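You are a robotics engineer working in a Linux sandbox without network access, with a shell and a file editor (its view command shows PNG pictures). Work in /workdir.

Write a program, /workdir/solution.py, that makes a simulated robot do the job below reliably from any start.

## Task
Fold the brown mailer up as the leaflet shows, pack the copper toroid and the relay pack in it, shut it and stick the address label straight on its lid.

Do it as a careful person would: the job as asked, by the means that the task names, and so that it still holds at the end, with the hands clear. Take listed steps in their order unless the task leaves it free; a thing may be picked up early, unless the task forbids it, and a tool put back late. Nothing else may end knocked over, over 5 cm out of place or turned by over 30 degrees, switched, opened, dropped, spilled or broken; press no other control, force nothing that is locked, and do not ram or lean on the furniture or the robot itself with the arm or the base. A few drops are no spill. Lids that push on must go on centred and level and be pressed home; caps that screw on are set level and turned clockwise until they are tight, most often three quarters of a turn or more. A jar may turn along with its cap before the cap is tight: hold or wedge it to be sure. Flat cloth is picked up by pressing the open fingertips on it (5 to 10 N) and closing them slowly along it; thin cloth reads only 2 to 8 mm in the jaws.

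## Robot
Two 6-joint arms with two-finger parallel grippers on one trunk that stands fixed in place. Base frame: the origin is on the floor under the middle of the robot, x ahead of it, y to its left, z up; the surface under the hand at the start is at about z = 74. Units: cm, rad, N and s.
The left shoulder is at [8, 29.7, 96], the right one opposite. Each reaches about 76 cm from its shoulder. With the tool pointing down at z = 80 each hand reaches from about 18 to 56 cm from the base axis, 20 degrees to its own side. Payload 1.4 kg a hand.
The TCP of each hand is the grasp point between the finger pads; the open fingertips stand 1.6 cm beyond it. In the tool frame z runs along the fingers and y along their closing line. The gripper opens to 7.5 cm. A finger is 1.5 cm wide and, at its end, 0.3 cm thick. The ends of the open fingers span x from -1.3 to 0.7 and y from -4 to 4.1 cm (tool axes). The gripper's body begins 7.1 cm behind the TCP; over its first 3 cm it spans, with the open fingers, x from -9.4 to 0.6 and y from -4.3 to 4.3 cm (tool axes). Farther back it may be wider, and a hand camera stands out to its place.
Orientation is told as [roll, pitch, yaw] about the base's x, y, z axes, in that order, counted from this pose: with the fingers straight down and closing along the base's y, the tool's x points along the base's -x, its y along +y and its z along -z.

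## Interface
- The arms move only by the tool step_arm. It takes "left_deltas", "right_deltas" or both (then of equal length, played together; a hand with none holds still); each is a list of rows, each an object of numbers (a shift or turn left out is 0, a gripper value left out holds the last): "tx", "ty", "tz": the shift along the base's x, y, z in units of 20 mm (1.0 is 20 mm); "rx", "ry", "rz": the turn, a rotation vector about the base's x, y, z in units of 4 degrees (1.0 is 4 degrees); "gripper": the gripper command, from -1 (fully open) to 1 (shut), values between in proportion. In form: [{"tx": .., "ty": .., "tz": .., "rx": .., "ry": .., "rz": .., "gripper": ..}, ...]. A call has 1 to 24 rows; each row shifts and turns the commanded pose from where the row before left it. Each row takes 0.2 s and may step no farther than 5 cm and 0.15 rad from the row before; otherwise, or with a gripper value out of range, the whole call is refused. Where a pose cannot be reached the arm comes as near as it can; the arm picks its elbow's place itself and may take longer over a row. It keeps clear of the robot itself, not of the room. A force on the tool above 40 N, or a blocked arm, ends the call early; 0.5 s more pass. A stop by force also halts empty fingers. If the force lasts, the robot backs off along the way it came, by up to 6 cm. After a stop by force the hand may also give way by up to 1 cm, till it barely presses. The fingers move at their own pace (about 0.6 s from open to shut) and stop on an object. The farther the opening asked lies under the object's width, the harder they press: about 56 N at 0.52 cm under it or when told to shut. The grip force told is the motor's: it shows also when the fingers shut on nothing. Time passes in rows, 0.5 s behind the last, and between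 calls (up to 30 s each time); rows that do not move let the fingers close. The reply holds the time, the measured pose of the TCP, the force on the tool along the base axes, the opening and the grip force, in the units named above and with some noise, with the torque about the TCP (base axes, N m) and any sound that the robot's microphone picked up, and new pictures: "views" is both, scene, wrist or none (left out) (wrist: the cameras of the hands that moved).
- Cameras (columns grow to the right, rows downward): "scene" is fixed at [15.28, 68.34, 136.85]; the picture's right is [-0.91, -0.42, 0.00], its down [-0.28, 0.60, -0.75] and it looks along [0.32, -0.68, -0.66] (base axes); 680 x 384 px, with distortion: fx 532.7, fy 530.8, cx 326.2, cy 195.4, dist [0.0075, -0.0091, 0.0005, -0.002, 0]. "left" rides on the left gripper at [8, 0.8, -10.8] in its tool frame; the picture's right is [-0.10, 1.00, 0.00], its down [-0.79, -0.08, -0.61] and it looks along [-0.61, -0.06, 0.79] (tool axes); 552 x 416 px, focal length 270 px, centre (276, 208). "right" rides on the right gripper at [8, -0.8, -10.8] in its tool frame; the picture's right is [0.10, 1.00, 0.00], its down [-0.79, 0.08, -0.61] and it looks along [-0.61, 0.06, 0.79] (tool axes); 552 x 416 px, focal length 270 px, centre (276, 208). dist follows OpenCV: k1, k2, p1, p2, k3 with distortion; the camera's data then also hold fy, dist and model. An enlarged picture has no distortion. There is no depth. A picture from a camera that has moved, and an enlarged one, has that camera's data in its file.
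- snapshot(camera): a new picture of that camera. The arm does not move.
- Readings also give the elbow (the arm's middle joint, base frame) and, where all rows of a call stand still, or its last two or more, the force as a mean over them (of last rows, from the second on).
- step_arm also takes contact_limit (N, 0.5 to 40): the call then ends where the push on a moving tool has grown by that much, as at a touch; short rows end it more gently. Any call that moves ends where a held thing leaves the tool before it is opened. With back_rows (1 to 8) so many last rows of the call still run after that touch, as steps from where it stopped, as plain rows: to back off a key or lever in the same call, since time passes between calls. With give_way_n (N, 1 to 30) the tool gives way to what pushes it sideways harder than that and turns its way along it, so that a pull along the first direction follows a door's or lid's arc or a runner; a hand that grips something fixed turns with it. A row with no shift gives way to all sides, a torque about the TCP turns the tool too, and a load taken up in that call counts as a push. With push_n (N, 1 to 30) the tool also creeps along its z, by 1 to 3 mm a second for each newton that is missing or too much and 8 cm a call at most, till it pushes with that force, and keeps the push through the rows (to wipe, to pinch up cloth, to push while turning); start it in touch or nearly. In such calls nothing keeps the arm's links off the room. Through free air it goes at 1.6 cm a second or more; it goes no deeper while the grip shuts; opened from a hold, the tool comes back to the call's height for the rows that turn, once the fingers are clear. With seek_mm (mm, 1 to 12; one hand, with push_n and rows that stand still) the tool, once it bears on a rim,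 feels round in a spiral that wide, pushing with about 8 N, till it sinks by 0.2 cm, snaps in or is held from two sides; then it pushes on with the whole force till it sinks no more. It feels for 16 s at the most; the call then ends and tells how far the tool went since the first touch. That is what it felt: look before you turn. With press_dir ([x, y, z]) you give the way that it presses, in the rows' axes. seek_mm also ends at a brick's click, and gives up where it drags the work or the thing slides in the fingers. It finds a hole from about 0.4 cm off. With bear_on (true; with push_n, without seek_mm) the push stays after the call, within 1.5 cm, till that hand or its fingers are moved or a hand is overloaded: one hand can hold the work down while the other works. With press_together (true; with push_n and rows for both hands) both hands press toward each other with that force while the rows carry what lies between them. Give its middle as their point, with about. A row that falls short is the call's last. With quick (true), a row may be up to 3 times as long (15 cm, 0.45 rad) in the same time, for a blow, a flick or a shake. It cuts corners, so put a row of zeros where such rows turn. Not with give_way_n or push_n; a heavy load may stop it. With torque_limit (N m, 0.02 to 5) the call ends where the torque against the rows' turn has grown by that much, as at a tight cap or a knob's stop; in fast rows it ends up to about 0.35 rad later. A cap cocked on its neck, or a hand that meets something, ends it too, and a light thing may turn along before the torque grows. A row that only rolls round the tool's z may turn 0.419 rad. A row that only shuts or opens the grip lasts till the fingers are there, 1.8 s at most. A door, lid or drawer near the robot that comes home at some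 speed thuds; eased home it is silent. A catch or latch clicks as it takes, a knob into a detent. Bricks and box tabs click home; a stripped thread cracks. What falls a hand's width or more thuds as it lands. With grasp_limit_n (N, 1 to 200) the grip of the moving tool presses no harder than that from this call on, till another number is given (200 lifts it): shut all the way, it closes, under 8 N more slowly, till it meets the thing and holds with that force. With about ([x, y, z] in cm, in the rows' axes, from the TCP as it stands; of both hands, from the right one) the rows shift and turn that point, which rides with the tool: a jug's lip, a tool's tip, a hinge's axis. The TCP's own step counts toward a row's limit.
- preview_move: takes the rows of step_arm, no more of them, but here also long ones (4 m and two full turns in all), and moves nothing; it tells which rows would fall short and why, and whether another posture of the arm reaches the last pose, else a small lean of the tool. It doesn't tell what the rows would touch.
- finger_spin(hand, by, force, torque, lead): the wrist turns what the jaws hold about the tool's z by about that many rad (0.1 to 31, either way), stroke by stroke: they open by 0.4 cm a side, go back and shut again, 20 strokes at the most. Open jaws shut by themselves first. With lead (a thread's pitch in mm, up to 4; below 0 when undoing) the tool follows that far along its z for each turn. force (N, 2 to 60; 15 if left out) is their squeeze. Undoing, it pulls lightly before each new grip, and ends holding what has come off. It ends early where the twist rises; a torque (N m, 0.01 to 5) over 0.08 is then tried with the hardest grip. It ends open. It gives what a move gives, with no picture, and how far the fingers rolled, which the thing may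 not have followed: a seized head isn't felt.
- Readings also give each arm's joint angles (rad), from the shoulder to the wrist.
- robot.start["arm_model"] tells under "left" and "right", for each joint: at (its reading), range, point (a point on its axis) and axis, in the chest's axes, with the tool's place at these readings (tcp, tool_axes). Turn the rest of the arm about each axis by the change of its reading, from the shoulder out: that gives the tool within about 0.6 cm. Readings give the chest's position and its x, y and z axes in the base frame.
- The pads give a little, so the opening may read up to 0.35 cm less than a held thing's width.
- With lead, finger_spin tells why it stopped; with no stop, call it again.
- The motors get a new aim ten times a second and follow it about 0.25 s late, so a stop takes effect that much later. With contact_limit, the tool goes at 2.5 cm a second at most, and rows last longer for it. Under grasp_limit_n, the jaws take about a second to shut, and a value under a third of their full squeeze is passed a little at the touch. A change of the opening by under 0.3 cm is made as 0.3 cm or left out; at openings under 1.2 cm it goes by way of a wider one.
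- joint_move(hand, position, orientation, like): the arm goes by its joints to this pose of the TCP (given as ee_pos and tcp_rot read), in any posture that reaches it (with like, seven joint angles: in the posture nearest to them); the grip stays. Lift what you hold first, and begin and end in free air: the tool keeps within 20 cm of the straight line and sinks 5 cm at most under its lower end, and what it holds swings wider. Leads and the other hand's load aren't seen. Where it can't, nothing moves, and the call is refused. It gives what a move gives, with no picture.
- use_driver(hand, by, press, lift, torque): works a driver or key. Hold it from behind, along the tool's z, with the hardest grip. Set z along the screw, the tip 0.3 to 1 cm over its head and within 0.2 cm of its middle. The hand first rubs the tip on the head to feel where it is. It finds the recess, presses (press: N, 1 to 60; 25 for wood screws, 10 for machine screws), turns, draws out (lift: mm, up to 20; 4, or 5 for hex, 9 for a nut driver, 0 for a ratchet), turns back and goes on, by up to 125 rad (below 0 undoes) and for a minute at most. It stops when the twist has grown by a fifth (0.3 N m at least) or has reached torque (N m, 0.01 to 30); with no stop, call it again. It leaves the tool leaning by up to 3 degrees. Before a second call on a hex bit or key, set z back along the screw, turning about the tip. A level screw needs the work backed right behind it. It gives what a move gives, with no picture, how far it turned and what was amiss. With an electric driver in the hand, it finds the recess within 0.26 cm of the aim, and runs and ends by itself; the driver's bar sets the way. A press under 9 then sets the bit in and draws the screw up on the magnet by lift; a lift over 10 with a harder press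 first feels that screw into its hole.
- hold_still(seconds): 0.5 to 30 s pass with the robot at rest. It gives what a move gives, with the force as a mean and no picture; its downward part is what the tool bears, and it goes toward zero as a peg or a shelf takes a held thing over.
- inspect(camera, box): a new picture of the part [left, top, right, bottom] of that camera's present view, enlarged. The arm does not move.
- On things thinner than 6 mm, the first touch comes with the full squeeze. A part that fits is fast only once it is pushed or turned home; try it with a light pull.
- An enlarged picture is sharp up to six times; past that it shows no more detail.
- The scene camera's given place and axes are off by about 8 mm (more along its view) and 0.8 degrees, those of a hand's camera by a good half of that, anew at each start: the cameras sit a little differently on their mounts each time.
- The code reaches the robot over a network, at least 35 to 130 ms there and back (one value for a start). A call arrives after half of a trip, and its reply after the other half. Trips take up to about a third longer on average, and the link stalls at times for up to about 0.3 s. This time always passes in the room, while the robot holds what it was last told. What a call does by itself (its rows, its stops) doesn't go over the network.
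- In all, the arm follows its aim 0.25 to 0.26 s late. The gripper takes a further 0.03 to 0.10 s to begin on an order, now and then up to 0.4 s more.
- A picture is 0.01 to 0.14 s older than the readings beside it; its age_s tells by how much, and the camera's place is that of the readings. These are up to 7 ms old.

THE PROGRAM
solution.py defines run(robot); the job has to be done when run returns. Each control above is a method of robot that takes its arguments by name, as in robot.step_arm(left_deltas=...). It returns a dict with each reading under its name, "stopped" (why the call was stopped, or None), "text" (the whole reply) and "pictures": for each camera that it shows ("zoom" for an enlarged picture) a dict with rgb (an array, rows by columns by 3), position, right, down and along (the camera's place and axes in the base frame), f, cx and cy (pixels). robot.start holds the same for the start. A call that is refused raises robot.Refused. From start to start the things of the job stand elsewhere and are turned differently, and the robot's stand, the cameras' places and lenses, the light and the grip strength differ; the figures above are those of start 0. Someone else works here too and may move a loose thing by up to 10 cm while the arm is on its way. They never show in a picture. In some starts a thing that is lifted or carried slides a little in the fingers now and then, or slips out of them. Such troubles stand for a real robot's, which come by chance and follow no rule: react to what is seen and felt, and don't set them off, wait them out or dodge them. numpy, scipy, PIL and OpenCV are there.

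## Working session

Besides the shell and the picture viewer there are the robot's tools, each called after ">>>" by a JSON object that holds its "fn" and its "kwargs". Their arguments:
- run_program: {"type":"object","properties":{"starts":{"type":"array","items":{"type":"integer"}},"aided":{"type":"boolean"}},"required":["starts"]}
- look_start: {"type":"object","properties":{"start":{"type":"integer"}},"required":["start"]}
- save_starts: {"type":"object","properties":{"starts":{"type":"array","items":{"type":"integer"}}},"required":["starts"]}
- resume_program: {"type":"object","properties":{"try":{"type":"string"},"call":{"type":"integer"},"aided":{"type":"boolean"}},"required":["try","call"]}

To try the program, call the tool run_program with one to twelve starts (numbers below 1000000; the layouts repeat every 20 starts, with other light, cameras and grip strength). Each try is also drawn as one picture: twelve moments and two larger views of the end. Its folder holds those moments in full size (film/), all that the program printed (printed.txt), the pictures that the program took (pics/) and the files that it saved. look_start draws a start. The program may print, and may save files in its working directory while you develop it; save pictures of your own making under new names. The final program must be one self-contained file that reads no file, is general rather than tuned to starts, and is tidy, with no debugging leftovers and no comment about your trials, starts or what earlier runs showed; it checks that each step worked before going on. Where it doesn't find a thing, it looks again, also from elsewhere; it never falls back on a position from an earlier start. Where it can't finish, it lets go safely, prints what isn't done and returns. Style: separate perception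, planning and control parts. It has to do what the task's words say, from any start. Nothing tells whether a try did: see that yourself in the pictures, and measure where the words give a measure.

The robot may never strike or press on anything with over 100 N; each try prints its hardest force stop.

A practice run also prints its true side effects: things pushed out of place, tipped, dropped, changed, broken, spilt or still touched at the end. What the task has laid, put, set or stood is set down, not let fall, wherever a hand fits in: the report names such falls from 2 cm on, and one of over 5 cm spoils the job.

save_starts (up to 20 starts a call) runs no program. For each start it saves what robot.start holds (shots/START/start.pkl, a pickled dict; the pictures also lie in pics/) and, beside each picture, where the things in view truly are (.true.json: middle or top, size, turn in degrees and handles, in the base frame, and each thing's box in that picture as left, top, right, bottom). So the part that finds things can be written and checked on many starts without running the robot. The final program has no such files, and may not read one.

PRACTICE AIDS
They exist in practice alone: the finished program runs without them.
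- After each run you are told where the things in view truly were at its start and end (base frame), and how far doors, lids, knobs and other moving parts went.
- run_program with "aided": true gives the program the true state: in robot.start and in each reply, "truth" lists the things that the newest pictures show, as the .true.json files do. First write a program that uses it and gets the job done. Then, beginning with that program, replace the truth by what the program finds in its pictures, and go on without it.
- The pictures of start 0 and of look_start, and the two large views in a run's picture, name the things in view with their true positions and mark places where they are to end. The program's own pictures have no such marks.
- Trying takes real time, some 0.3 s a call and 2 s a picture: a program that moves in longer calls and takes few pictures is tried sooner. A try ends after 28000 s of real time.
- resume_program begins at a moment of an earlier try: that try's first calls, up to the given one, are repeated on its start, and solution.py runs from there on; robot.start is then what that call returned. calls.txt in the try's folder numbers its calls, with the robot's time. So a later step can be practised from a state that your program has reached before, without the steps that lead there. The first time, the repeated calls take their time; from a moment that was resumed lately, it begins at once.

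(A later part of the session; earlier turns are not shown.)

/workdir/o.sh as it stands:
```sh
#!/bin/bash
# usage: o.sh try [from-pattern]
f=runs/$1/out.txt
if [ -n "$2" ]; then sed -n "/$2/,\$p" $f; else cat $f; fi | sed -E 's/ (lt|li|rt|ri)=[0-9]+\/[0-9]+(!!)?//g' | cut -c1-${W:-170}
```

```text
truly, parts that move: brown mailer right back ear turns from 90 (shut) to 0 (open) degrees: 0 at the start, -13.9 to 161.3 on the way, 89.4 at the end; brown mailer right lid wing turns from 90 (shut) to 0 (open) degrees: 0 at the start, 0 to 147.3 on the way, 88.9 at the end; brown mailer back wall turns from 90 (shut) to 0 (open) degrees: -0 at the start, -0.1 to 142.9 on the way, 91.3 at the end; brown mailer lid turns from 90 (shut) to 0 (open) degrees: -0 at the start, -4.5 to 91.5 on the way, 91.5 at the end; brown mailer right outer wall turns from 90 (shut) to 0 (open) degrees: -0 at the start, -0.1 to 90.5 on the way, 89.5 at the end; brown mailer right wall top turns from 90 (shut) to 0 (open) degrees: -0 at the start, -0.1 to 93.1 on the way, 82 at the end; brown mailer tuck flap turns from 90 (shut) to 0 (open) degrees: -0 at the start, -12 to 133.9 on the way, 88 at the end; brown mailer right inner wall turns from 90 (shut) to 0 (open) degrees: -0 at the start, -0 to 107.7 on the way, 97.1 at the end

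start 180: the program ran to its end; ended at 1669 s after 755 calls; force stops 0; side effects: none; picture: runs/143_start180/film.png
truly, at the start (base frame, cm): brown mailer middle [30.8, 9.6, 74.1], turned -117.0 degrees; copper toroid middle [30.2, 29.4, 74.8], turned 84.0 degrees; brown mailer inside top [31.1, 9.4, 74.3], turned -117.0 degrees; relay pack middle [48.2, 26.7, 74.8], turned -68.0 degrees; address label middle [40.0, -22.6, 81.6], turned -54.0 degrees; brown mailer right wall top middle [24.2, -3.6, 74.1], turned to -0.0 degrees (shut 90.0, open 0.0); brown mailer right inner wall middle [22.8, -6.4, 74.1], turned to -0.0 degrees (shut 90.0, open 0.0); brown mailer left front ear middle [29.0, 22.1, 74.1], turned to -0.0 degrees (shut 90.0, open 0.0); brown mailer right outer wall middle [25.6, -0.8, 74.1], turned to -0.0 degrees (shut 90.0, open 0.0); brown mailer left outer wall middle [36.0, 20.0, 74.1], turned to -0.0 degrees (shut 90.0, open 0.0); brown mailer left wall top middle [37.4, 22.8, 74.1], turned to -0.0 degrees (shut 90.0, open 0.0); brown mailer right back ear middle [32.6, -3.0, 74.1], turned to 0.0 degrees (shut 90.0, open 0.0); brown mailer left inner wall middle [38.8, 25.5, 74.1], turned to -0.0 degrees (shut 90.0, open 0.0); brown mailer right front ear middle [19.7, 3.5, 74.1], turned to -0.0 degrees (shut 90.0, open 0.0); brown mailer right lid wing middle [39.4, -5.6, 74.1], turned to 0.0 degrees (shut 90.0, open 0.0); brown mailer left back ear middle [41.9, 15.7, 74.1], turned to 0.0 degrees (shut 90.0, open 0.0)
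truly, at the end (base frame, cm): address label middle [40.0, 2.8, 79.7], turned -90.0 degrees; label feeder middle [44.6, -19.2, 77.7], turned -54.0 degrees; brown mailer left wall top middle [39.4, 12.2, 79.8], turned to 82.8 degrees (shut 90.0, open 0.0); brown mailer left outer wall middle [39.4, 12.5, 77.0], turned to 89.5 degrees (shut 90.0, open 0.0); brown mailer left front ear middle [36.8, 12.2, 76.8], turned to 89.4 degrees (shut 90.0, open 0.0); brown mailer left inner wall middle [39.4, 11.8, 77.1], turned to 96.4 degrees (shut 90.0, open 0.0); brown mailer left lid wing middle [39.6, 11.4, 77.5], turned to 89.5 degrees (shut 90.0, open 0.0); brown mailer right wall top middle [39.1, -4.8, 79.8], turned to 83.7 degrees (shut 90.0, open 0.0); brown mailer lid middle [39.3, 3.7, 79.5], turned to 91.5 degrees (shut 90.0, open 0.0); brown mailer right outer wall middle [39.1, -5.2, 77.0], turned to 89.5 degrees (shut 90.0, open 0.0); brown mailer right inner wall middle [39.1, -4.5, 77.1], turned to 95.5 degrees (shut 90.0, open 0.0); brown mailer right lid wing middle [39.2, -4.1, 77.5], turned to 88.9 degrees (shut 90.0, open 0.0); brown mailer front wall middle [34.6, 3.8, 76.9], turned to 89.1 degrees (shut 90.0, open 0.0); brown mailer tuck flap middle [34.9, 3.8, 76.9], turned to 88.1 degrees (shut 90.0, open 0.0); brown mailer back wall middle [43.7, 3.6, 77.0], turned to 91.3 degrees (shut 90.0, open 0.0); leaflet middle [65.3, 13.5, 87.3], turned -87.0 degrees
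truly, parts that move: brown mailer right wall top turns from 90 (shut) to 0 (open) degrees: -0 at the start, -0 to 98.7 on the way, 83.7 at the end; brown mailer right inner wall turns from 90 (shut) to 0 (open) degrees: -0 at the start, -0 to 110.3 on the way, 95.5 at the end; brown mailer left front ear turns from 90 (shut) to 0 (open) degrees: -0 at the start, -0.5 to 152.5 on the way, 89.4 at the end; brown mailer right outer wall turns from 90 (shut) to 0 (open) degrees: -0 at the start, -0.2 to 90.4 on the way, 89.5 at the end; brown mailer left outer wall turns from 90 (shut) to 0 (open) degrees: -0 at the start, -0.1 to 90.5 on the way, 89.5 at the end; brown mailer left wall top turns from 90 (shut) to 0 (open) degrees: -0 at the start, -0.3 to 94.9 on the way, 82.8 at the end; brown mailer right back ear turns from 90 (shut) to 0 (open) degrees: 0 at the start, -14.7 to 159.7 on the way, 89.4 at the end; brown mailer left inner wall turns from 90 (shut) to 0 (open) degrees: -0 at the start, -0 to 107.4 on the way, 96.4 at the end

start 181: the program ran to its end; ended at 1442 s after 671 calls; force stops 0; side effects: none; picture: runs/143_start181/film.png
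truly, at the start (base frame, cm): brown mailer middle [36.0, -9.8, 74.1], turned 124.0 degrees; copper toroid middle [37.2, 8.5, 74.8], turned -155.0 degrees; brown mailer inside top [35.7, -10.0, 74.3], turned 124.0 degrees; relay pack middle [46.8, 29.0, 74.8], turned 97.0 degrees; address label middle [36.9, -48.6, 81.6], turned -89.0 degrees; brown mailer right inner wall middle [26.0, 4.9, 74.1], turned to 0.0 degrees (shut 90.0, open 0.0); brown mailer right wall top middle [27.7, 2.4, 74.1], turned to -0.0 degrees (shut 90.0, open 0.0); brown mailer right outer wall middle [29.5, -0.2, 74.1], turned to -0.0 degrees (shut 90.0, open 0.0); brown mailer left lid wing middle [29.5, -26.0, 74.1], turned to 0.0 degrees (shut 90.0, open 0.0); brown mailer left back ear middle [36.0, -22.5, 74.1], turned to 0.0 degrees (shut 90.0, open 0.0); brown mailer right front ear middle [36.1, 2.9, 74.1], turned to -0.0 degrees (shut 90.0, open 0.0); brown mailer right back ear middle [24.2, -5.2, 74.1], turned to 0.0 degrees (shut 90.0, open 0.0); brown mailer lid middle [24.0, -18.0, 74.1], turned to -0.0 degrees (shut 90.0, open 0.0); brown mailer back wall middle [30.0, -13.9, 74.1], turned to -0.0 degrees (shut 90.0, open 0.0); brown mailer left outer wall middle [42.6, -19.4, 74.1], turned to -0.0 degrees (shut 90.0, open 0.0); brown mailer left wall top middle [44.4, -22.0, 74.1], turned to -0.0 degrees (shut 90.0, open 0.0)
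truly, at the end (base frame, cm): address label middle [38.3, -7.1, 79.7], turned -86.0 degrees; brown mailer right wall top middle [38.4, -14.4, 79.8], turned to 79.3 degrees (shut 90.0, open 0.0); brown mailer right outer wall middle [38.4, -14.7, 77.0], turned to 89.6 degrees (shut 90.0, open 0.0); brown mailer right front ear middle [35.8, -14.6, 76.8], turned to 89.4 degrees (shut 90.0, open 0.0); brown mailer right inner wall middle [38.4, -14.0, 77.2], turned to 99.8 degrees (shut 90.0, open 0.0); brown mailer right lid wing middle [38.5, -13.6, 77.5], turned to 88.9 degrees (shut 90.0, open 0.0); label feeder middle [42.6, -48.4, 77.7], turned -89.0 degrees; brown mailer lid middle [37.8, -5.9, 79.5], turned to 91.5 degrees (shut 90.0, open 0.0); brown mailer front wall middle [33.2, -6.3, 76.9], turned to 89.1 degrees (shut 90.0, open 0.0); brown mailer tuck flap middle [33.5, -6.2, 76.9], turned to 88.0 degrees (shut 90.0, open 0.0); brown mailer left wall top middle [37.2, 2.6, 79.8], turned to 82.2 degrees (shut 90.0, open 0.0); brown mailer back wall middle [42.3, -5.6, 77.0], turned to 91.4 degrees (shut 90.0, open 0.0); brown mailer left outer wall middle [37.1, 2.9, 77.0], turned to 89.5 degrees (shut 90.0, open 0.0); brown mailer left inner wall middle [37.2, 2.2, 77.1], turned to 97.0 degrees (shut 90.0, open 0.0); brown mailer left lid wing middle [37.4, 1.8, 77.5], turned to 89.5 degrees (shut 90.0, open 0.0); leaflet middle [75.0, -12.4, 87.3], turned -97.0 degrees
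truly, parts that move: brown mailer right inner wall turns from 90 (shut) to 0 (open) degrees: 0 at the start, 0 to 109.8 on the way, 99.8 at the end; brown mailer right wall top turns from 90 (shut) to 0 (open) degrees: -0 at the start, -0 to 93.8 on the way, 79.3 at the end; brown mailer right outer wall turns from 90 (shut) to 0 (open) degrees: -0 at the start, -0 to 90.5 on the way, 89.6 at the end; brown mailer left lid wing turns from 90 (shut) to 0 (open) degrees: 0 at the start, -1.1 to 149.8 on the way, 89.5 at the end; brown mailer left back ear turns from 90 (shut) to 0 (open) degrees: 0 at the start, -13.7 to 158.1 on the way, 89.4 at the end; brown mailer right front ear turns from 90 (shut) to 0 (open) degrees: -0 at the start, -0 to 153.9 on the way, 89.4 at the end; brown mailer right back ear turns from 90 (shut) to 0 (open) degrees: 0 at the start, -1.2 to 158.1 on the way, 89.4 at the end; brown mailer lid turns from 90 (shut) to 0 (open) degrees: -0 at the start, -4.1 to 91.5 on the way, 91.5 at the end

start 184: the program ran to its end; ended at 811 s after 351 calls; force stops 0; side effects: none; picture: runs/143_start184/film.png
truly, at the start (base frame, cm): brown mailer middle [28.0, 1.7, 74.1], turned -69.0 degrees; copper toroid middle [41.0, 26.7, 74.8], turned -108.0 degrees; brown mailer inside top [28.4, 1.8, 74.3], turned -69.0 degrees; relay pack middle [39.5, 42.8, 74.8], turned -5.0 degrees; address label middle [45.9, -28.6, 81.6], turned -71.0 degrees; brown mailer front wall middle [21.2, -1.0, 74.1], turned to 0.0 degrees (shut 90.0, open 0.0); brown mailer right front ear middle [25.1, -10.7, 74.1], turned to -0.0 degrees (shut 90.0, open 0.0); brown mailer right outer wall middle [32.2, -9.2, 74.1], turned to -0.0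 degrees (shut 90.0, open 0.0); brown mailer back wall middle [34.8, 4.3, 74.1], turned to -0.0 degrees (shut 90.0, open 0.0); brown mailer left inner wall middle [21.5, 18.3, 74.1], turned to -0.0 degrees (shut 90.0, open 0.0); brown mailer left back ear middle [30.9, 14.0, 74.1], turned to 0.0 degrees (shut 90.0, open 0.0); brown mailer left lid wing middle [38.0, 16.0, 74.1], turned to 0.0 degrees (shut 90.0, open 0.0); brown mailer right wall top middle [33.3, -12.1, 74.1], turned to -0.0 degrees (shut 90.0, open 0.0); brown mailer right back ear middle [38.5, -5.5, 74.1], turned to 0.0 degrees (shut 90.0, open 0.0); brown mailer left wall top middle [22.6, 15.5, 74.1], turned to -0.0 degrees (shut 90.0, open 0.0); brown mailer left front ear middle [17.5, 8.8, 74.1], turned to -0.0 degrees (shut 90.0, open 0.0)
truly, at the end (base frame, cm): brown mailer middle [37.8, -17.9, 74.1], turned -94.0 degrees; copper toroid middle [41.0, 26.7, 74.8], turned -108.0 degrees; brown mailer inside top [38.2, -17.9, 74.3], turned -94.0 degrees; address label middle [45.9, -28.6, 81.5], turned -71.0 degrees; brown mailer right lid wing middle [41.9, -27.9, 84.1], turned to 0.3 degrees (shut 90.0, open 0.0); brown mailer tuck flap middle [42.8, -18.3, 91.0], turned to 0.6 degrees (shut 90.0, open 0.0); brown mailer lid middle [42.7, -18.2, 84.1], turned to 1.1 degrees (shut 90.0, open 0.0); brown mailer right front ear middle [32.0, -27.9, 76.7], turned to -0.7 degrees (shut 90.0, open 0.0); brown mailer right back ear middle [39.9, -26.4, 76.9], turned to 95.6 degrees (shut 90.0, open 0.0); brown mailer right outer wall middle [36.9, -29.5, 74.2], turned to 0.4 degrees (shut 90.0, open 0.0); brown mailer right wall top middle [36.7, -32.6, 74.2], turned to -0.1 degrees (shut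 90.0, open 0.0); brown mailer right inner wall middle [36.4, -35.7, 74.2], turned to 0.1 degrees (shut 90.0, open 0.0); brown mailer front wall middle [32.8, -17.5, 76.9], turned to 80.0 degrees (shut 90.0, open 0.0); brown mailer back wall middle [42.4, -18.2, 77.0], turned to 87.5 degrees (shut 90.0, open 0.0); label feeder middle [51.3, -26.8, 77.7], turned -71.0 degrees; brown mailer left lid wing middle [43.4, -8.6, 84.1], turned to -1.3 degrees (shut 90.0, open 0.0)
truly, parts that move: brown mailer front wall turns from 90 (shut) to 0 (open) degrees: 0 at the start, 0 to 135.6 on the way, 80 at the end; brown mailer right front ear turns from 90 (shut) to 0 (open) degrees: -0 at the start, -2.4 to 0.2 on the way, -0.7 at the end; brown mailer right outer wall turns from 90 (shut) to 0 (open) degrees: -0 at the start, -0.1 to 3.4 on the way, 0.4 at the end; brown mailer back wall turns from 90 (shut) to 0 (open) degrees: -0 at the start, -0.1 to 143.1 on the way, 87.5 at the end; brown mailer left inner wall turns from 90 (shut) to 0 (open) degrees: -0 at the start, -0.1 to 0.2 on the way, 0.1 at the end; brown mailer left back ear turns from 90 (shut) to 0 (open) degrees: 0 at the start, -14.3 to 171.6 on the way, 97.4 at the end; brown mailer left lid wing turns from 90 (shut) to 0 (open) degrees: 0 at the start, -1.5 to 0.2 on the way, -1.3 at the end; brown mailer right wall top turns from 90 (shut) to 0 (open) degrees: -0 at the start, -0.2 to 1.2 on the way, -0.1 at the end

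start 185: the program ran to its end; ended at 1346 s after 625 calls; force stops 0; side effects: none; picture: runs/143_start185/film.png
truly, at the start (base frame, cm): brown mailer middle [42.9, 6.6, 74.1], turned -85.0 degrees; copper toroid middle [46.2, 35.8, 74.8], turned 150.0 degrees; brown mailer inside top [43.3, 6.7, 74.3], turned -85.0 degrees; relay pack middle [58.9, 34.9, 74.8], turned 101.0 degrees; address label middle [47.5, -33.1, 81.6], turned -98.0 degrees; brown mailer right front ear middle [36.8, -4.5, 74.1], turned to -0.0 degrees (shut 90.0, open 0.0); brown mailer left front ear middle [34.8, 16.3, 74.1], turned to -0.0 degrees (shut 90.0, open 0.0); brown mailer left inner wall middle [41.2, 24.4, 74.1], turned to -0.0 degrees (shut 90.0, open 0.0); brown mailer left wall top middle [41.5, 21.3, 74.1], turned to -0.0 degrees (shut 90.0, open 0.0); brown mailer left outer wall middle [41.8, 18.2, 74.1], turned to -0.0 degrees (shut 90.0, open 0.0); brown mailer front wall middle [35.6, 5.9, 74.1], turned to 0.0 degrees (shut 90.0, open 0.0); brown mailer right outer wall middle [44.0, -5.0, 74.1], turned to -0.0 degrees (shut 90.0, open 0.0); brown mailer right wall top middle [44.3, -8.1, 74.1], turned to -0.0 degrees (shut 90.0, open 0.0); brown mailer right inner wall middle [44.6, -11.1, 74.1], turned to -0.0 degrees (shut 90.0, open 0.0); brown mailer left back ear middle [49.1, 17.7, 74.1], turned to 0.0 degrees (shut 90.0, open 0.0); brown mailer right back ear middle [51.1, -3.1, 74.1], turned to 0.0 degrees (shut 90.0, open 0.0)
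truly, at the end (base frame, cm): brown mailer middle [37.4, 2.0, 74.1], turned -92.0 degrees; address label middle [37.8, 0.7, 79.8], turned -93.0 degrees; label feeder middle [53.1, -33.9, 77.7], turned -98.0 degrees; brown mailer left wall top middle [37.8, 10.5, 79.8], turned to 83.6 degrees (shut 90.0, open 0.0); brown mailer left outer wall middle [37.8, 10.8, 77.0], turned to 89.5 degrees (shut 90.0, open 0.0); brown mailer left inner wall middle [37.8, 10.1, 77.1], turned to 95.6 degrees (shut 90.0, open 0.0); brown mailer left lid wing middle [37.9, 9.7, 77.6], turned to 90.0 degrees (shut 90.0, open 0.0); brown mailer right wall top middle [37.1, -6.5, 79.8], turned to 80.9 degrees (shut 90.0, open 0.0); brown mailer right outer wall middle [37.1, -6.8, 77.0], turned to 89.6 degrees (shut 90.0, open 0.0); brown mailer right inner wall middle [37.1, -6.1, 77.1], turned to 98.3 degrees (shut 90.0, open 0.0); brown mailer right front ear middle [34.5, -6.4, 76.8], turned to 89.4 degrees (shut 90.0, open 0.0); brown mailer right lid wing middle [37.3, -5.7, 77.6], turned to 88.9 degrees (shut 90.0, open 0.0); brown mailer lid middle [37.5, 2.0, 79.6], turned to 91.1 degrees (shut 90.0, open 0.0); brown mailer tuck flap middle [33.1, 2.2, 76.9], turned to 88.5 degrees (shut 90.0, open 0.0); brown mailer front wall middle [32.8, 2.2, 76.9], turned to 89.1 degrees (shut 90.0, open 0.0); brown mailer back wall middle [41.9, 1.8, 77.0], turned to 91.3 degrees (shut 90.0, open 0.0)
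truly, parts that move: brown mailer right front ear turns from 90 (shut) to 0 (open) degrees: -0 at the start, -3.4 to 154.3 on the way, 89.4 at the end; brown mailer left front ear turns from 90 (shut) to 0 (open) degrees: -0 at the start, -3.4 to 155.2 on the way, 89.4 at the end; brown mailer left inner wall turns from 90 (shut) to 0 (open) degrees: -0 at the start, -0 to 109.7 on the way, 95.6 at the end; brown mailer left wall top turns from 90 (shut) to 0 (open) degrees: -0 at the start, -0 to 98.7 on the way, 83.6 at the end; brown mailer left outer wall turns from 90 (shut) to 0 (open) degrees: -0 at the start, -0.1 to 90.4 on the way, 89.5 at the end; brown mailer front wall turns from 90 (shut) to 0 (open) degrees: 0 at the start, 0 to 136.3 on the way, 89.1 at the end; brown mailer right outer wall turns from 90 (shut) to 0 (open) degrees: -0 at the start, -0 to 90.5 on the way, 89.6 at the end; brown mailer right wall top turns from 90 (shut) to 0 (open) degrees: -0 at the start, -0.1 to 93.5 on the way, 80.9 at the end

start 186: the program ran to its end; ended at 1508 s after 708 calls; force stops 0; side effects: none; picture: runs/143_start186/film.png
truly, at the start (base frame, cm): brown mailer middle [40.5, -18.6, 74.1], turned -122.0 degrees; copper toroid middle [39.6, 15.6, 74.8], turned -147.0 degrees; brown mailer inside top [40.9, -18.8, 74.3], turned -122.0 degrees; relay pack middle [51.1, 12.3, 74.8], turned -7.0 degrees; address label middle [59.3, -41.1, 81.6], turned -88.0 degrees; brown mailer right front ear middle [28.9, -23.6, 74.1], turned to -0.0 degrees (shut 90.0, open 0.0); brown mailer front wall middle [34.3, -14.7, 74.1], turned to 0.0 degrees (shut 90.0, open 0.0); brown mailer left front ear middle [40.0, -5.9, 74.1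], turned to -0.0 degrees (shut 90.0, open 0.0); brown mailer right outer wall middle [34.3, -28.5, 74.1], turned to -0.0 degrees (shut 90.0, open 0.0); brown mailer right wall top middle [32.7, -31.1, 74.1], turned to -0.0 degrees (shut 90.0, open 0.0); brown mailer right inner wall middle [31.1, -33.7, 74.1], turned to -0.0 degrees (shut 90.0, open 0.0); brown mailer left outer wall middle [46.7, -8.7, 74.1], turned to -0.0 degrees (shut 90.0, open 0.0); brown mailer left wall top middle [48.4, -6.1, 74.1], turned to -0.0 degrees (shut 90.0, open 0.0); brown mailer right back ear middle [41.1, -31.3, 74.1], turned to 0.0 degrees (shut 90.0, open 0.0); brown mailer back wall middle [46.8, -22.5, 74.1], turned to -0.0 degrees (shut 90.0, open 0.0); brown mailer left inner wall middle [50.0, -3.5, 74.1], turned to -0.0 degrees (shut 90.0, open 0.0)
truly, at the end (base frame, cm): brown mailer middle [38.9, 0.3, 74.1], turned -90.0 degrees; address label middle [39.4, -1.2, 79.7], turned -91.0 degrees; brown mailer left wall top middle [38.9, 8.9, 79.8], turned to 85.5 degrees (shut 90.0, open 0.0); brown mailer right wall top middle [38.9, -8.2, 79.8], turned to 82.5 degrees (shut 90.0, open 0.0); brown mailer left outer wall middle [38.9, 9.2, 77.0], turned to 89.5 degrees (shut 90.0, open 0.0); brown mailer left front ear middle [36.3, 8.8, 76.8], turned to 89.3 degrees (shut 90.0, open 0.0); brown mailer left inner wall middle [38.9, 8.5, 77.1], turned to 93.7 degrees (shut 90.0, open 0.0); brown mailer left lid wing middle [39.1, 8.0, 77.5], turned to 90.1 degrees (shut 90.0, open 0.0); brown mailer right outer wall middle [38.9, -8.5, 77.0], turned to 89.5 degrees (shut 90.0, open 0.0); brown mailer right inner wall middle [38.9, -7.8, 77.1], turned to 96.7 degrees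 (shut 90.0, open 0.0); brown mailer right lid wing middle [39.1, -7.4, 77.5], turned to 88.9 degrees (shut 90.0, open 0.0); brown mailer lid middle [39.0, 0.3, 79.5], turned to 91.5 degrees (shut 90.0, open 0.0); brown mailer front wall middle [34.3, 0.3, 76.9], turned to 89.1 degrees (shut 90.0, open 0.0); brown mailer tuck flap middle [34.6, 0.3, 76.9], turned to 88.0 degrees (shut 90.0, open 0.0); label feeder middle [65.0, -40.8, 77.7], turned -88.0 degrees; brown mailer back wall middle [43.4, 0.3, 77.0], turned to 91.4 degrees (shut 90.0, open 0.0)
truly, parts that move: brown mailer right front ear turns from 90 (shut) to 0 (open) degrees: -0 at the start, -3.2 to 157 on the way, 89.4 at the end; brown mailer front wall turns from 90 (shut) to 0 (open) degrees: 0 at the start, 0 to 136.1 on the way, 89.1 at the end; brown mailer left front ear turns from 90 (shut) to 0 (open) degrees: -0 at the start, -3.2 to 153.7 on the way, 89.3 at the end; brown mailer right outer wall turns from 90 (shut) to 0 (open) degrees: -0 at the start, -0.1 to 90.5 on the way, 89.5 at the end; brown mailer right wall top turns from 90 (shut) to 0 (open) degrees: -0 at the start, -0.3 to 92.3 on the way, 82.5 at the end; brown mailer right inner wall turns from 90 (shut) to 0 (open) degrees: -0 at the start, -0 to 110.2 on the way, 96.7 at the end; brown mailer left outer wall turns from 90 (shut) to 0 (open) degrees: -0 at the start, -0.1 to 90.4 on the way, 89.5 at the end; brown mailer left wall top turns from 90 (shut) to 0 (open) degrees: -0 at the start, -0.1 to 98.8 on the way, 85.5 at the end

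start 188: the program ran to its end; ended at 1512 s after 691 calls; force stops 0; side effects: none; picture: runs/143_start188/film.png
truly, at the start (base frame, cm): brown mailer middle [38.1, -0.1, 74.1], turned -115.0 degrees; copper toroid middle [38.3, 25.6, 74.8], turned 46.0 degrees; brown mailer inside top [38.5, -0.3, 74.3], turned -115.0 degrees; relay pack middle [59.7, 42.0, 74.8], turned 77.0 degrees; address label middle [44.9, -31.8, 81.6], turned -81.0 degrees; brown mailer right front ear middle [27.2, -6.5, 74.1], turned to -0.0 degrees (shut 90.0, open 0.0); brown mailer right outer wall middle [33.2, -10.7, 74.1], turned to -0.0 degrees (shut 90.0, open 0.0); brown mailer right wall top middle [31.9, -13.5, 74.1], turned to -0.0 degrees (shut 90.0, open 0.0); brown mailer right inner wall middle [30.6, -16.3, 74.1], turned to -0.0 degrees (shut 90.0, open 0.0); brown mailer front wall middle [31.5, 3.0, 74.1], turned to 0.0 degrees (shut 90.0, open 0.0); brown mailer left front ear middle [36.0, 12.4, 74.1], turned to -0.0 degrees (shut 90.0, open 0.0); brown mailer right back ear middle [40.2, -12.6, 74.1], turned to 0.0 degrees (shut 90.0, open 0.0); brown mailer left outer wall middle [43.0, 10.5, 74.1], turned to -0.0 degrees (shut 90.0, open 0.0); brown mailer left wall top middle [44.3, 13.3, 74.1], turned to -0.0 degrees (shut 90.0, open 0.0); brown mailer left inner wall middle [45.6, 16.1, 74.1], turned to -0.0 degrees (shut 90.0, open 0.0); brown mailer back wall middle [44.8, -3.2, 74.1], turned to -0.0 degrees (shut 90.0, open 0.0)
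truly, at the end (base frame, cm): brown mailer middle [37.6, -5.6, 74.1], turned -96.0 degrees; address label middle [37.9, -7.2, 79.7], turned -96.0 degrees; brown mailer right wall top middle [36.8, -14.1, 79.8], turned to 80.3 degrees (shut 90.0, open 0.0); label feeder middle [50.5, -30.9, 77.7], turned -81.0 degrees; brown mailer right outer wall middle [36.8, -14.4, 77.0], turned to 89.6 degrees (shut 90.0, open 0.0); brown mailer right inner wall middle [36.8, -13.7, 77.1], turned to 98.9 degrees (shut 90.0, open 0.0); brown mailer right lid wing middle [37.0, -13.3, 77.5], turned to 89.5 degrees (shut 90.0, open 0.0); brown mailer right front ear middle [34.2, -13.8, 76.8], turned to 89.4 degrees (shut 90.0, open 0.0); brown mailer lid middle [37.7, -5.6, 79.5], turned to 91.5 degrees (shut 90.0, open 0.0); brown mailer tuck flap middle [33.4, -5.2, 76.9], turned to 88.0 degrees (shut 90.0, open 0.0); brown mailer front wall middle [33.1, -5.2, 76.9], turned to 89.1 degrees (shut 90.0, open 0.0); brown mailer back wall middle [42.1, -6.1, 77.0], turned to 91.4 degrees (shut 90.0, open 0.0); brown mailer left wall top middle [38.5, 2.8, 79.8], turned to 85.2 degrees (shut 90.0, open 0.0); brown mailer left outer wall middle [38.5, 3.2, 77.0], turned to 89.5 degrees (shut 90.0, open 0.0); brown mailer left inner wall middle [38.4, 2.5, 77.1], turned to 94.0 degrees (shut 90.0, open 0.0); brown mailer left lid wing middle [38.6, 2.1, 77.5], turned to 88.9 degrees (shut 90.0, open 0.0)
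truly, parts that move: brown mailer right front ear turns from 90 (shut) to 0 (open) degrees: -0 at the start, -0.7 to 155.1 on the way, 89.4 at the end; brown mailer right outer wall turns from 90 (shut) to 0 (open) degrees: -0 at the start, -0.1 to 90.5 on the way, 89.6 at the end; brown mailer right wall top turns from 90 (shut) to 0 (open) degrees: -0 at the start, -0.1 to 92.6 on the way, 80.3 at the end; brown mailer right inner wall turns from 90 (shut) to 0 (open) degrees: -0 at the start, -0 to 107.6 on the way, 98.9 at the end; brown mailer front wall turns from 90 (shut) to 0 (open) degrees: 0 at the start, 0 to 134.4 on the way, 89.1 at the end; brown mailer left front ear turns from 90 (shut) to 0 (open) degrees: -0 at the start, -0.5 to 153.2 on the way, 89.4 at the end; brown mailer right back ear turns from 90 (shut) to 0 (open) degrees: 0 at the start, -1.5 to 170.6 on the way, 89.4 at the end; brown mailer left outer wall turns from 90 (shut) to 0 (open) degrees: -0 at the start, -0.1 to 90.5 on the way, 89.5 at the end

start 190: the program ran to its end; ended at 1673 s after 769 calls; force stops 0; side effects: none; picture: runs/143_start190/film.png
truly, at the start (base frame, cm): brown mailer middle [25.5, -16.6, 74.1], turned -122.0 degrees; copper toroid middle [48.3, 11.3, 74.8], turned 145.0 degrees; brown mailer inside top [25.9, -16.8, 74.3], turned -122.0 degrees; relay pack middle [24.9, 3.9, 74.8], turned 35.0 degrees; address label middle [42.7, -47.8, 81.6], turned -89.0 degrees; brown mailer right lid wing middle [32.6, -32.5, 74.1], turned to 0.0 degrees (shut 90.0, open 0.0); brown mailer left front ear middle [25.1, -3.9, 74.1], turned to -0.0 degrees (shut 90.0, open 0.0); brown mailer left inner wall middle [35.1, -1.5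, 74.1], turned to -0.0 degrees (shut 90.0, open 0.0); brown mailer left wall top middle [33.4, -4.1, 74.1], turned to -0.0 degrees (shut 90.0, open 0.0); brown mailer left outer wall middle [31.8, -6.7, 74.1], turned to -0.0 degrees (shut 90.0, open 0.0); brown mailer right back ear middle [26.0, -29.3, 74.1], turned to 0.0 degrees (shut 90.0, open 0.0); label feeder middle [48.4, -47.7, 77.7], turned -89.0 degrees; brown mailer tuck flap middle [43.6, -28.0, 74.1], turned to -0.0 degrees (shut 90.0, open 0.0); brown mailer lid middle [37.8, -24.4, 74.1], turned to -0.0 degrees (shut 90.0, open 0.0); brown mailer back wall middle [31.7, -20.5, 74.1], turned to -0.0 degrees (shut 90.0, open 0.0); brown mailer right outer wall middle [19.3, -26.4, 74.1], turned to -0.0 degrees (shut 90.0, open 0.0)
truly, at the end (base frame, cm): brown mailer middle [40.2, -1.3, 74.1], turned -86.0 degrees; address label middle [40.8, -2.3, 79.7], turned -86.0 degrees; brown mailer right wall top middle [40.8, -9.8, 79.8], turned to 80.6 degrees (shut 90.0, open 0.0); label feeder middle [48.4, -47.8, 77.7], turned -89.0 degrees; brown mailer left wall top middle [39.6, 7.2, 79.8], turned to 84.3 degrees (shut 90.0, open 0.0); brown mailer right front ear middle [38.2, -10.0, 76.8], turned to 89.4 degrees (shut 90.0, open 0.0); brown mailer right outer wall middle [40.8, -10.1, 77.0], turned to 89.6 degrees (shut 90.0, open 0.0); brown mailer left outer wall middle [39.6, 7.5, 77.0], turned to 89.5 degrees (shut 90.0, open 0.0); brown mailer right inner wall middle [40.8, -9.4, 77.1], turned to 98.5 degrees (shut 90.0, open 0.0); brown mailer right lid wing middle [40.9, -9.0, 77.5], turned to 88.9 degrees (shut 90.0, open 0.0); brown mailer left front ear middle [37.0, 7.0, 76.8], turned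 to 89.3 degrees (shut 90.0, open 0.0); brown mailer left inner wall middle [39.6, 6.8, 77.1], turned to 94.9 degrees (shut 90.0, open 0.0); brown mailer left lid wing middle [39.8, 6.4, 77.5], turned to 89.7 degrees (shut 90.0, open 0.0); brown mailer lid middle [40.2, -1.3, 79.5], turned to 91.5 degrees (shut 90.0, open 0.0); brown mailer front wall middle [35.6, -1.6, 76.9], turned to 89.1 degrees (shut 90.0, open 0.0); brown mailer tuck flap middle [35.9, -1.6, 76.9], turned to 88.0 degrees (shut 90.0, open 0.0)
truly, parts that move: brown mailer right lid wing turns from 90 (shut) to 0 (open) degrees: 0 at the start, -0.2 to 146.8 on the way, 88.9 at the end; brown mailer left front ear turns from 90 (shut) to 0 (open) degrees: -0 at the start, -2.2 to 154.8 on the way, 89.3 at the end; brown mailer left inner wall turns from 90 (shut) to 0 (open) degrees: -0 at the start, -0.7 to 110.5 on the way, 94.9 at the end; brown mailer left wall top turns from 90 (shut) to 0 (open) degrees: -0 at the start, -0.5 to 98.5 on the way, 84.3 at the end; brown mailer left outer wall turns from 90 (shut) to 0 (open) degrees: -0 at the start, -0.1 to 90.4 on the way, 89.5 at the end; brown mailer right back ear turns from 90 (shut) to 0 (open) degrees: 0 at the start, -11.2 to 157.7 on the way, 89.4 at the end; brown mailer tuck flap turns from 90 (shut) to 0 (open) degrees: -0 at the start, -13.4 to 127.3 on the way, 88 at the end; brown mailer lid turns from 90 (shut) to 0 (open) degrees: -0 at the start, -4.1 to 91.5 on the way, 91.5 at the end

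start 198: the program ran to its end; ended at 1720 s after 902 calls; force stops 0; side effects: none; picture: runs/143_start198/film.png
truly, at the start (base frame, cm): brown mailer middle [43.3, 4.7, 74.1], turned -78.0 degrees; copper toroid middle [66.2, 42.3, 74.8], turned -167.0 degrees; brown mailer inside top [43.7, 4.8, 74.3], turned -78.0 degrees; relay pack middle [69.3, 26.1, 74.8], turned -130.0 degrees; address label middle [59.8, -31.3, 81.6], turned -67.0 degrees; brown mailer left inner wall middle [39.5, 22.1, 74.1], turned to -0.0 degrees (shut 90.0, open 0.0); brown mailer right front ear middle [38.5, -7.1, 74.1], turned to -0.0 degrees (shut 90.0, open 0.0); brown mailer left wall top middle [40.1, 19.1, 74.1], turned to -0.0 degrees (shut 90.0, open 0.0); brown mailer left outer wall middle [40.8, 16.1, 74.1], turned to -0.0 degrees (shut 90.0, open 0.0); brown mailer front wall middle [36.2, 3.1, 74.1], turned to 0.0 degrees (shut 90.0, open 0.0); brown mailer right outer wall middle [45.8, -6.7, 74.1], turned to -0.0 degrees (shut 90.0, open 0.0); brown mailer right wall top middle [46.5, -9.8, 74.1], turned to -0.0 degrees (shut 90.0, open 0.0); brown mailer left front ear middle [34.0, 13.3, 74.1], turned to -0.0 degrees (shut 90.0, open 0.0); brown mailer right inner wall middle [47.1, -12.7, 74.1], turned to -0.0 degrees (shut 90.0, open 0.0); brown mailer left back ear middle [48.1, 16.4, 74.1], turned to 0.0 degrees (shut 90.0, open 0.0); brown mailer right back ear middle [52.6, -4.0, 74.1], turned to 0.0 degrees (shut 90.0, open 0.0)
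truly, at the end (base frame, cm): address label middle [39.9, -0.9, 79.7], turned -90.0 degrees; brown mailer left wall top middle [38.9, 8.7, 79.8], turned to 80.5 degrees (shut 90.0, open 0.0); brown mailer right wall top middle [39.6, -8.3, 79.8], turned to 81.2 degrees (shut 90.0, open 0.0); brown mailer left outer wall middle [38.9, 9.0, 77.0], turned to 89.6 degrees (shut 90.0, open 0.0); brown mailer left front ear middle [36.3, 8.6, 76.8], turned to 89.4 degrees (shut 90.0, open 0.0); brown mailer left inner wall middle [39.0, 8.3, 77.1], turned to 98.6 degrees (shut 90.0, open 0.0); brown mailer left lid wing middle [39.1, 7.9, 77.5], turned to 89.9 degrees (shut 90.0, open 0.0); brown mailer right outer wall middle [39.6, -8.7, 77.0], turned to 89.6 degrees (shut 90.0, open 0.0); brown mailer right inner wall middle [39.6, -8.0, 77.1], turned to 97.9 degrees (shut 90.0, open 0.0); brown mailer right lid wing middle [39.8, -7.6, 77.5], turned to 88.9 degrees (shut 90.0, open 0.0); brown mailer lid middle [39.3, 0.2, 79.5], turned to 91.5 degrees (shut 90.0, open 0.0); label feeder middle [65.1, -29.0, 77.7], turned -67.0 degrees; brown mailer front wall middle [34.7, 0.0, 76.9], turned to 89.1 degrees (shut 90.0, open 0.0); brown mailer back wall middle [43.8, 0.4, 77.0], turned to 91.3 degrees (shut 90.0, open 0.0)
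truly, parts that move: brown mailer left inner wall turns from 90 (shut) to 0 (open) degrees: -0 at the start, -0 to 109.3 on the way, 98.6 at the end; brown mailer right front ear turns from 90 (shut) to 0 (open) degrees: -0 at the start, -2.7 to 153 on the way, 89.4 at the end; brown mailer left wall top turns from 90 (shut) to 0 (open) degrees: -0 at the start, -0.1 to 98.4 on the way, 80.5 at the end; brown mailer left outer wall turns from 90 (shut) to 0 (open) degrees: -0 at the start, -0.1 to 90.4 on the way, 89.6 at the end; brown mailer front wall turns from 90 (shut) to 0 (open) degrees: 0 at the start, 0 to 135.8 on the way, 89.1 at the end; brown mailer right outer wall turns from 90 (shut) to 0 (open) degrees: -0 at the start, -0.1 to 90.5 on the way, 89.6 at the end; brown mailer right wall top turns from 90 (shut) to 0 (open) degrees: -0 at the start, -0.1 to 92.8 on the way, 81.2 at the end; brown mailer left front ear turns from 90 (shut) to 0 (open) degrees: -0 at the start, -2.7 to 156.7 on the way, 89.4 at the end

start 179: the program ran to its end; ended at 1762 s after 828 calls; force stops 0; side effects: none; picture: runs/143_start179/film.png
truly, at the start (base frame, cm): brown mailer middle [30.3, -0.6, 74.1], turned -69.0 degrees; copper toroid middle [32.9, 25.7, 74.8], turned -103.0 degrees; brown mailer inside top [30.7, -0.5, 74.3], turned -69.0 degrees; relay pack middle [41.0, 26.3, 74.8], turned -147.0 degrees; address label middle [34.3, -40.2, 81.6], turned -53.0 degrees; brown mailer right outer wall middle [34.5, -11.5, 74.1], turned to -0.0 degrees (shut 90.0, open 0.0); brown mailer right front ear middle [27.3, -12.9, 74.1], turned to -0.0 degrees (shut 90.0, open 0.0); brown mailer right wall top middle [35.6, -14.5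, 74.1], turned to -0.0 degrees (shut 90.0, open 0.0); brown mailer right inner wall middle [36.6, -17.3, 74.1], turned to -0.0 degrees (shut 90.0, open 0.0); brown mailer right back ear middle [40.8, -7.9, 74.1], turned to 0.0 degrees (shut 90.0, open 0.0); brown mailer front wall middle [23.5, -3.2, 74.1], turned to 0.0 degrees (shut 90.0, open 0.0); brown mailer left wall top middle [25.1, 13.2, 74.1], turned to -0.0 degrees (shut 90.0, open 0.0); brown mailer left back ear middle [33.4, 11.7, 74.1], turned to 0.0 degrees (shut 90.0, open 0.0); brown mailer left inner wall middle [24.0, 16.1, 74.1], turned to -0.0 degrees (shut 90.0, open 0.0); brown mailer left outer wall middle [26.2, 10.3, 74.1], turned to -0.0 degrees (shut 90.0, open 0.0); brown mailer back wall middle [37.2, 2.0, 74.1], turned to -0.0 degrees (shut 90.0, open 0.0)
truly, at the end (base frame, cm): address label middle [39.9, -9.6, 79.8], turned -70.0 degrees; label feeder middle [38.8, -36.7, 77.7], turned -53.0 degrees; brown mailer right wall top middle [41.8, -17.0, 79.8], turned to 81.2 degrees (shut 90.0, open 0.0); brown mailer right front ear middle [39.3, -17.9, 76.8], turned to 89.4 degrees (shut 90.0, open 0.0); brown mailer right outer wall middle [41.9, -17.3, 77.0], turned to 89.6 degrees (shut 90.0, open 0.0); brown mailer right lid wing middle [41.6, -16.2, 77.6], turned to 88.9 degrees (shut 90.0, open 0.0); brown mailer right inner wall middle [41.7, -16.6, 77.1], turned to 98.0 degrees (shut 90.0, open 0.0); brown mailer lid middle [38.8, -9.0, 79.6], turned to 90.9 degrees (shut 90.0, open 0.0); brown mailer front wall middle [34.5, -10.6, 76.9], turned to 89.1 degrees (shut 90.0, open 0.0); brown mailer tuck flap middle [34.8, -10.5, 77.0], turned to 88.7 degrees (shut 90.0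, open 0.0); brown mailer back wall middle [43.0, -7.4, 77.0], turned to 91.3 degrees (shut 90.0, open 0.0); brown mailer left wall top middle [35.8, -1.0, 79.8], turned to 83.8 degrees (shut 90.0, open 0.0); brown mailer left lid wing middle [36.2, -1.7, 77.6], turned to 89.4 degrees (shut 90.0, open 0.0); brown mailer left inner wall middle [36.0, -1.4, 77.1], turned to 95.4 degrees (shut 90.0, open 0.0); brown mailer left outer wall middle [35.7, -0.7, 77.0], turned to 89.5 degrees (shut 90.0, open 0.0); leaflet middle [67.3, 1.3, 87.3], turned -107.0 degrees
truly, parts that move: brown mailer right outer wall turns from 90 (shut) to 0 (open) degrees: -0 at the start, -0.1 to 90.4 on the way, 89.6 at the end; brown mailer right front ear turns from 90 (shut) to 0 (open) degrees: -0 at the start, -0.4 to 155 on the way, 89.4 at the end; brown mailer right wall top turns from 90 (shut) to 0 (open) degrees: -0 at the start, -0.2 to 92.8 on the way, 81.2 at the end; brown mailer right inner wall turns from 90 (shut) to 0 (open) degrees: -0 at the start, -0 to 109.8 on the way, 98 at the end; brown mailer right back ear turns from 90 (shut) to 0 (open) degrees: 0 at the start, -12.2 to 156.1 on the way, 89.4 at the end; brown mailer front wall turns from 90 (shut) to 0 (open) degrees: 0 at the start, 0 to 129.6 on the way, 89.1 at the end; brown mailer left wall top turns from 90 (shut) to 0 (open) degrees: -0 at the start, -0 to 98.3 on the way, 83.8 at the end; brown mailer left back ear turns from 90 (shut) to 0 (open) degrees: 0 at the start, -1.2 to 161.9 on the way, 89.4 at the end
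```

```bash
cd /workdir && python3 su.py 143 | cut -c1-400; ./o.sh 143_start184 | tail -50 | cut -c1-220
```

```text
== 113 t1422 real1729 cpu102 | calibr@18 | cleari@44 | cleari@63 | cleari@85 | front@89 mv 13 | front@122 22 | front@139 61 | front@152 79 | back@164 | back@206 | rbe@226 90 | lbe@253 88 | lfe@278 87 | rfe@296 88 | back@315 | rroll@334 | rroll@365 | relay@397 | conten@425 | copper@431 | conten@457 | rg@463 mv 88 | lg@500 90 | tuck@526 59 | lid@549 91 | label@587 | smooth@631 | None@654 <<The maile
== 115 t1581 real1975 cpu162 | calibr@16 | cleari@42 | cleari@61 | cleari@84 | front@88 <[99] stopped in row 7 (right hand): the force on the tool passed its limit > <<a hand was stopped>> | front@107 4 | front@126 <[136] stopped in row 4 (right hand): the force on the tool passed its limit> <<a hand was stopped>> 4 | front@144 4 | front@164 14 | front@185 23 | front@204 79 | back@217 | back@256 |
== 116 t1467 real1854 cpu131 | calibr@16 | cleari@44 | cleari@60 | cleari@80 | front@84 mv 13 | front@115 22 | front@134 77 | back@147 mv | back@204 | rbe@225 mv 90 | lbe@265 89 | lfe@286 88 | rfe@304 87 | back@323 | rroll@340 | rroll@374 | relay@406 | conten@430 | copper@436 | conten@459 | rg@465 88 | lg@488 90 | tuck@510 58 | lid@534 91 | label@589 mv | smooth@635 | None@659 <<The mailer is fold
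== 179 t1758 real2332 cpu193 | calibr@18 | cleari@46 | cleari@70 | cleari@91 | front@95 mv | front@127 | front@146 13 | front@163 22 | front@183 76 | back@196 mv | back@253 | rbe@275 mv 87 | lbe@316 90 | lfe@339 88 | rfe@360 88 | back@378 | rroll@398 | rroll@431 | relay@465 | conten@493 | copper@499 | conten@526 | rg@532 mv 88 | lg@570 89 | tuck@594 57 | lid@619 <[661] stopped in row 2 (right hand
== 180 t1665 real2130 cpu160 | calibr@22 | cleari@48 | cleari@71 | cleari@93 | front@97 mv | front@130 13 | front@149 22 | front@169 62 | front@182 79 | back@194 mv | back@249 84 | rbe@270 mv 89 | lbe@310 88 | lfe@335 87 | rfe@354 mv 88 | back@388 | rroll@407 | rroll@437 mv | relay@484 | conten@512 | copper@518 | conten@548 | rg@554 mv 87 | lg@594 89 | tuck@619 56 | lid@643 91 | label@691 | smooth
== 181 t1438 real1894 cpu116 | calibr@20 | cleari@44 | cleari@67 | front@71 mv mv | front@125 4 | front@143 17 | front@163 77 | back@176 mv | back@234 | rbe@254 88 | lbe@277 88 | lfe@298 88 | rfe@314 87 | back@333 | rroll@350 | rroll@382 | relay@413 | conten@437 | copper@443 | conten@468 | rg@474 88 | lg@498 89 | tuck@520 58 | lid@543 91 | label@597 mv | smooth@647 | None@670 <<The mailer is folde
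== 184 t803 real1037 cpu262 | calibr@18 | cleari@46 | front@50 mv | front@82 4 | front@99 15 | front@118 24 | front@138 79 | back@151 mv | back@209 mv | rbe@247 mv 95 | lbe@286 97 | lfe@312 <<there is no room for the hands>> | lfe@319 <<there is no room for the hands>> | lfe@326 <<there is no room for the hands>> | lfe@333 <<there is no room for the hands>> -1 | lfe@340 <<there is no room for the 
== 185 t1342 real1668 cpu93 | calibr@22 | cleari@44 | cleari@67 | front@71 | front@91 12 | front@111 22 | front@132 80 | back@145 mv | back@197 | rbe@216 90 | lbe@238 89 | lfe@257 88 | rfe@275 87 | back@293 | rroll@311 | rroll@346 | relay@379 | conten@404 | copper@410 | conten@435 | rg@441 88 | lg@465 90 | tuck@488 59 | lid@513 90 | label@565 | smooth@601 | None@624 <<The mailer is folded, packed,
== 186 t1504 real1868 cpu120 | calibr@16 | cleari@38 | cleari@56 | cleari@80 | front@84 <<the fingers did not catch the edge>> | front@100 | front@119 13 | front@138 23 | front@156 mv 23 80 | back@184 | back@229 | rbe@249 88 | lbe@275 88 | lfe@300 87 | rfe@320 mv 89 | back@351 | rroll@373 | rroll@407 | relay@439 <<the relay pack slipped from the fingers>> | conten@459 | relay@465 | conten@500 | co
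== 188 t1508 real1945 cpu138 | calibr@22 | cleari@50 | cleari@73 | front@77 13 | front@92 22 | front@112 79 | back@125 mv | back@179 mv | rbe@210 mv mv mv mv 96 | lbe@289 mv 88 | lfe@328 87 | rfe@344 88 | back@363 | rroll@379 | rroll@412 mv | relay@459 | conten@479 | copper@485 | conten@505 | rg@511 89 | lg@533 86 | tuck@556 58 | lid@582 91 | label@628 | smooth@667 | None@690 <<The mailer is folde
== 190 t1669 real2188 cpu150 | calibr@16 | cleari@42 <<no room to move the relay pack>> | cleari@55 | cleari@66 | cleari@88 | cleari@112 | front@116 mv <<a move fell short>> | front@147 mv | front@179 13 | front@198 22 | front@215 65 | front@228 80 | back@240 mv | back@295 | rbe@316 mv 88 | lbe@355 89 | lfe@376 88 | rfe@393 87 | back@412 | rroll@431 | rroll@463 | relay@497 | conten@521 | copper@52
== 198 t1716 real2136 cpu126 | calibr@50 | cleari@74 <<the relay pack was not found>> | cleari@106 <<the relay pack was not found>> | cleari@133 <<the relay pack was not found>> | cleari@160 | cleari@207 | cleari@222 | front@226 | front@246 | front@266 | front@286 13 | front@306 23 | front@326 66 | front@339 mv 66 80 | back@366 | back@410 mv | rbe@447 86 | lbe@472 88 | lfe@496 89 | rfe@516 87 | ba
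  obs[247] box [ 37.2  -3.  -97.2] err [-0.1  0.6  0.8] front=79/77 ro=0/4 rt=0/-3
TASK right back ear call 247 t 519 real 565 cpu 65
  move [ 37.2  -3.  -97.2] -> [ 37.5 -18.  -92. ]
  look[251] box [ 37.2  -3.  -97.2] err [-0.1  0.6  0.8] lo=0/3 lt=0/-2
     held[252] l tip [-4.2 -4.7  2.7] w 0.22 f [-4.7, 2.2, 9.1]  
  obs[261] box [ 37.9 -17.4 -92.4] err [0.1 0.5 0.6] front=80/82 ro=0/6!! rt=0/-2
  look[265] box [ 37.9 -17.4 -92.4] err [0.1 0.5 0.6] lo=0/3 ro=0/5!! rt=0/-3 ri=0/-3 rfe=0/2
     held[266] l tip [-4.3 -4.3  2.6] w 0.23 f [-4.7, 3.0, 10.1]  
  look[268] box [ 37.9 -17.3 -92.7] err [-0.2  0.6  1.3] lo=0/3 lt=0/-2 ro=0/5 rt=0/-3 rfe=0/2
     at[272] r tip [11.7  4.1  2.3] w 0.00 f [2.5, 0.4, -4.9] angles [22.2 91. ] lag [0.1 0.2 0.1] more [1.  1.4 0.7] 
     at[274] r tip [11.   2.6  2.4] w 0.00 f [1.8, -3.7, -2.0] angles [54.7 91. ] lag [-0.1 -0.2 -0.1] more [0.3 0.3 0.1] 
     at[275] r tip [9.5 2.1 2.4] w 0.00 f [1.8, -4.8, -3.6] angles [87.1 85.3] lag [-0.3 -0.4  0. ] more [-0.  -0.2  0.1] 
     at[276] r tip [7.2 2.1 2.6] w 0.00 f [-1.3, -5.1, 3.3] angles [119.6  78.4] lag [-0.1  0.1  0.1] more [-0.1 -0.1  0.2] 
     at[277] r tip [6.  3.3 2.4] w 0.00 f [-7.2, -1.9, 4.6] angles [152.  72.] lag [-0.1  0.2  0.1] more [-0.2  0.2  0.3] 
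     pushed[278] r tip [6.  3.3 2.4] w 0.00 f [-7.2, -1.9, 4.6]  
  obs[286] box [ 38.1 -17.4 -93.2] err [0.1 0.5 0.8] front=80/82 ro=0/6!! rt=0/-2 rbe=95/97
TASK left back ear call 286 t 590 real 648 cpu 73
  look[290] box [ 38.1 -17.4 -93.3] err [0.1 0.5 0.7] lo=0/3 lt=0/-1 ro=0/6!! rt=0/-2 rfe=0/1
     held[291] r tip [ 4.6 -4.7  2.7] w 0.22 f [-4.4, 2.7, 10.6]  
  look[294] box [ 38.  -17.4 -91.9] err [0.2 0.5 2.1] lo=0/3 ro=0/6!! rt=0/-2 rfe=0/1
     at[298] l tip [-11.4   4.4   2.2] w 0.00 f [2.9, -2.5, -6.1] angles [21.6 91. ] lag [-0.3 -0.1  0.2] more [-1.9  0.9  1.3] 
     at[300] l tip [-10.7   2.9   2.5] w 0.00 f [3.7, 0.3, -2.2] angles [54.2 91. ] lag [-0.2 -0.5 -0.3] more [-1.8 -1.2  0.5] 
     at[301] l tip [-9.   1.4  2.1] w 0.00 f [-3.2, 5.6, 4.0] angles [86.8 85.3] lag [-0.2  0.3  0.4] more [-2.1 -0.9  1. ] 
     at[302] l tip [-7.4  2.4  2.1] w 0.00 f [-4.1, 6.3, 5.1] angles [119.4  78.5] lag [ 0.2 -0.2  0.5] more [-1.9 -1.1  1.6] 
     at[303] l tip [-5.9  3.5  2.3] w 0.00 f [-6.5, 6.1, 4.9] angles [152.  72.] lag [-0.1 -0.1  0.1] more [-1.9 -1.2  1.8] 
     pushed[304] l tip [-5.9  3.5  2.3] w 0.00 f [-6.5, 6.1, 4.9]  
  obs[312] box [ 37.9 -17.3 -93.6] err [0.1 0.6 0.4] front=80/82 lbe=97/98 ro=0/7!! rt=0/-2 rbe=95/96
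TASK left front ear call 312 t 636 real 712 cpu 76
left front ear: there is no room for the hands
     trouble: rbe=95 lbe=97 front=80 ['fold_ear', 'stroke', 'prepare']
  obs[319] box [ 37.9 -17.3 -93.6] err [0.1 0.6 0.4] front=80/82 tuck=0/3 lbe=97/98 ro=0/6!! rbe=95/96
TASK left front ear call 319 t 669 real 773 cpu 112
left front ear: there is no room for the hands
     trouble: rbe=95 lbe=97 front=80 ['fold_ear', 'stroke', 'prepare']
  obs[326] box [ 37.9 -17.3 -93.6] err [0.1 0.6 0.4] front=80/82 tuck=0/3 lbe=97/98 ro=0/6!! rbe=95/96
TASK left front ear call 326 t 703 real 837 cpu 147
left front ear: there is no room for the hands
     trouble: rbe=95 front=80 lbe=97 ['fold_ear', 'stroke', 'prepare']
  obs[333] box [ 37.9 -17.3 -93.6] err [0.1 0.6 0.4] front=80/82 tuck=0/3 lbe=97/98 ro=0/6!! rt=0/-2 rbe=95/96
TASK left front ear call 333 t 736 real 902 cpu 184
left front ear: there is no room for the hands
     trouble: rbe=95 front=80 lbe=97 ['fold_ear', 'stroke', 'prepare']
  obs[340] box [ 37.9 -17.3 -93.5] err [0.1 0.6 0.5] front=80/82 lid=1/-1 tuck=0/3 lbe=97/98 lfe=-1/-3 ro=0/6!! rbe=95/96
TASK left front ear call 340 t 770 real 967 cpu 220
left front ear: there is no room for the hands
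     trouble: rbe=95 front=80 lbe=97 ['fold_ear', 'stroke', 'prepare']
  obs[347] box [ 37.9 -17.3 -93.5] err [0.1 0.6 0.5] front=80/82 tuck=0/3 lbe=97/98 lfe=-1/-3 ro=0/6!! rbe=95/96
TASK left front ear call 347 t 803 real 1037 cpu 262
Not done: left front ear: it did not work out in several tries
     trouble: front=80 rbe=95 lbe=97 ['work']
```

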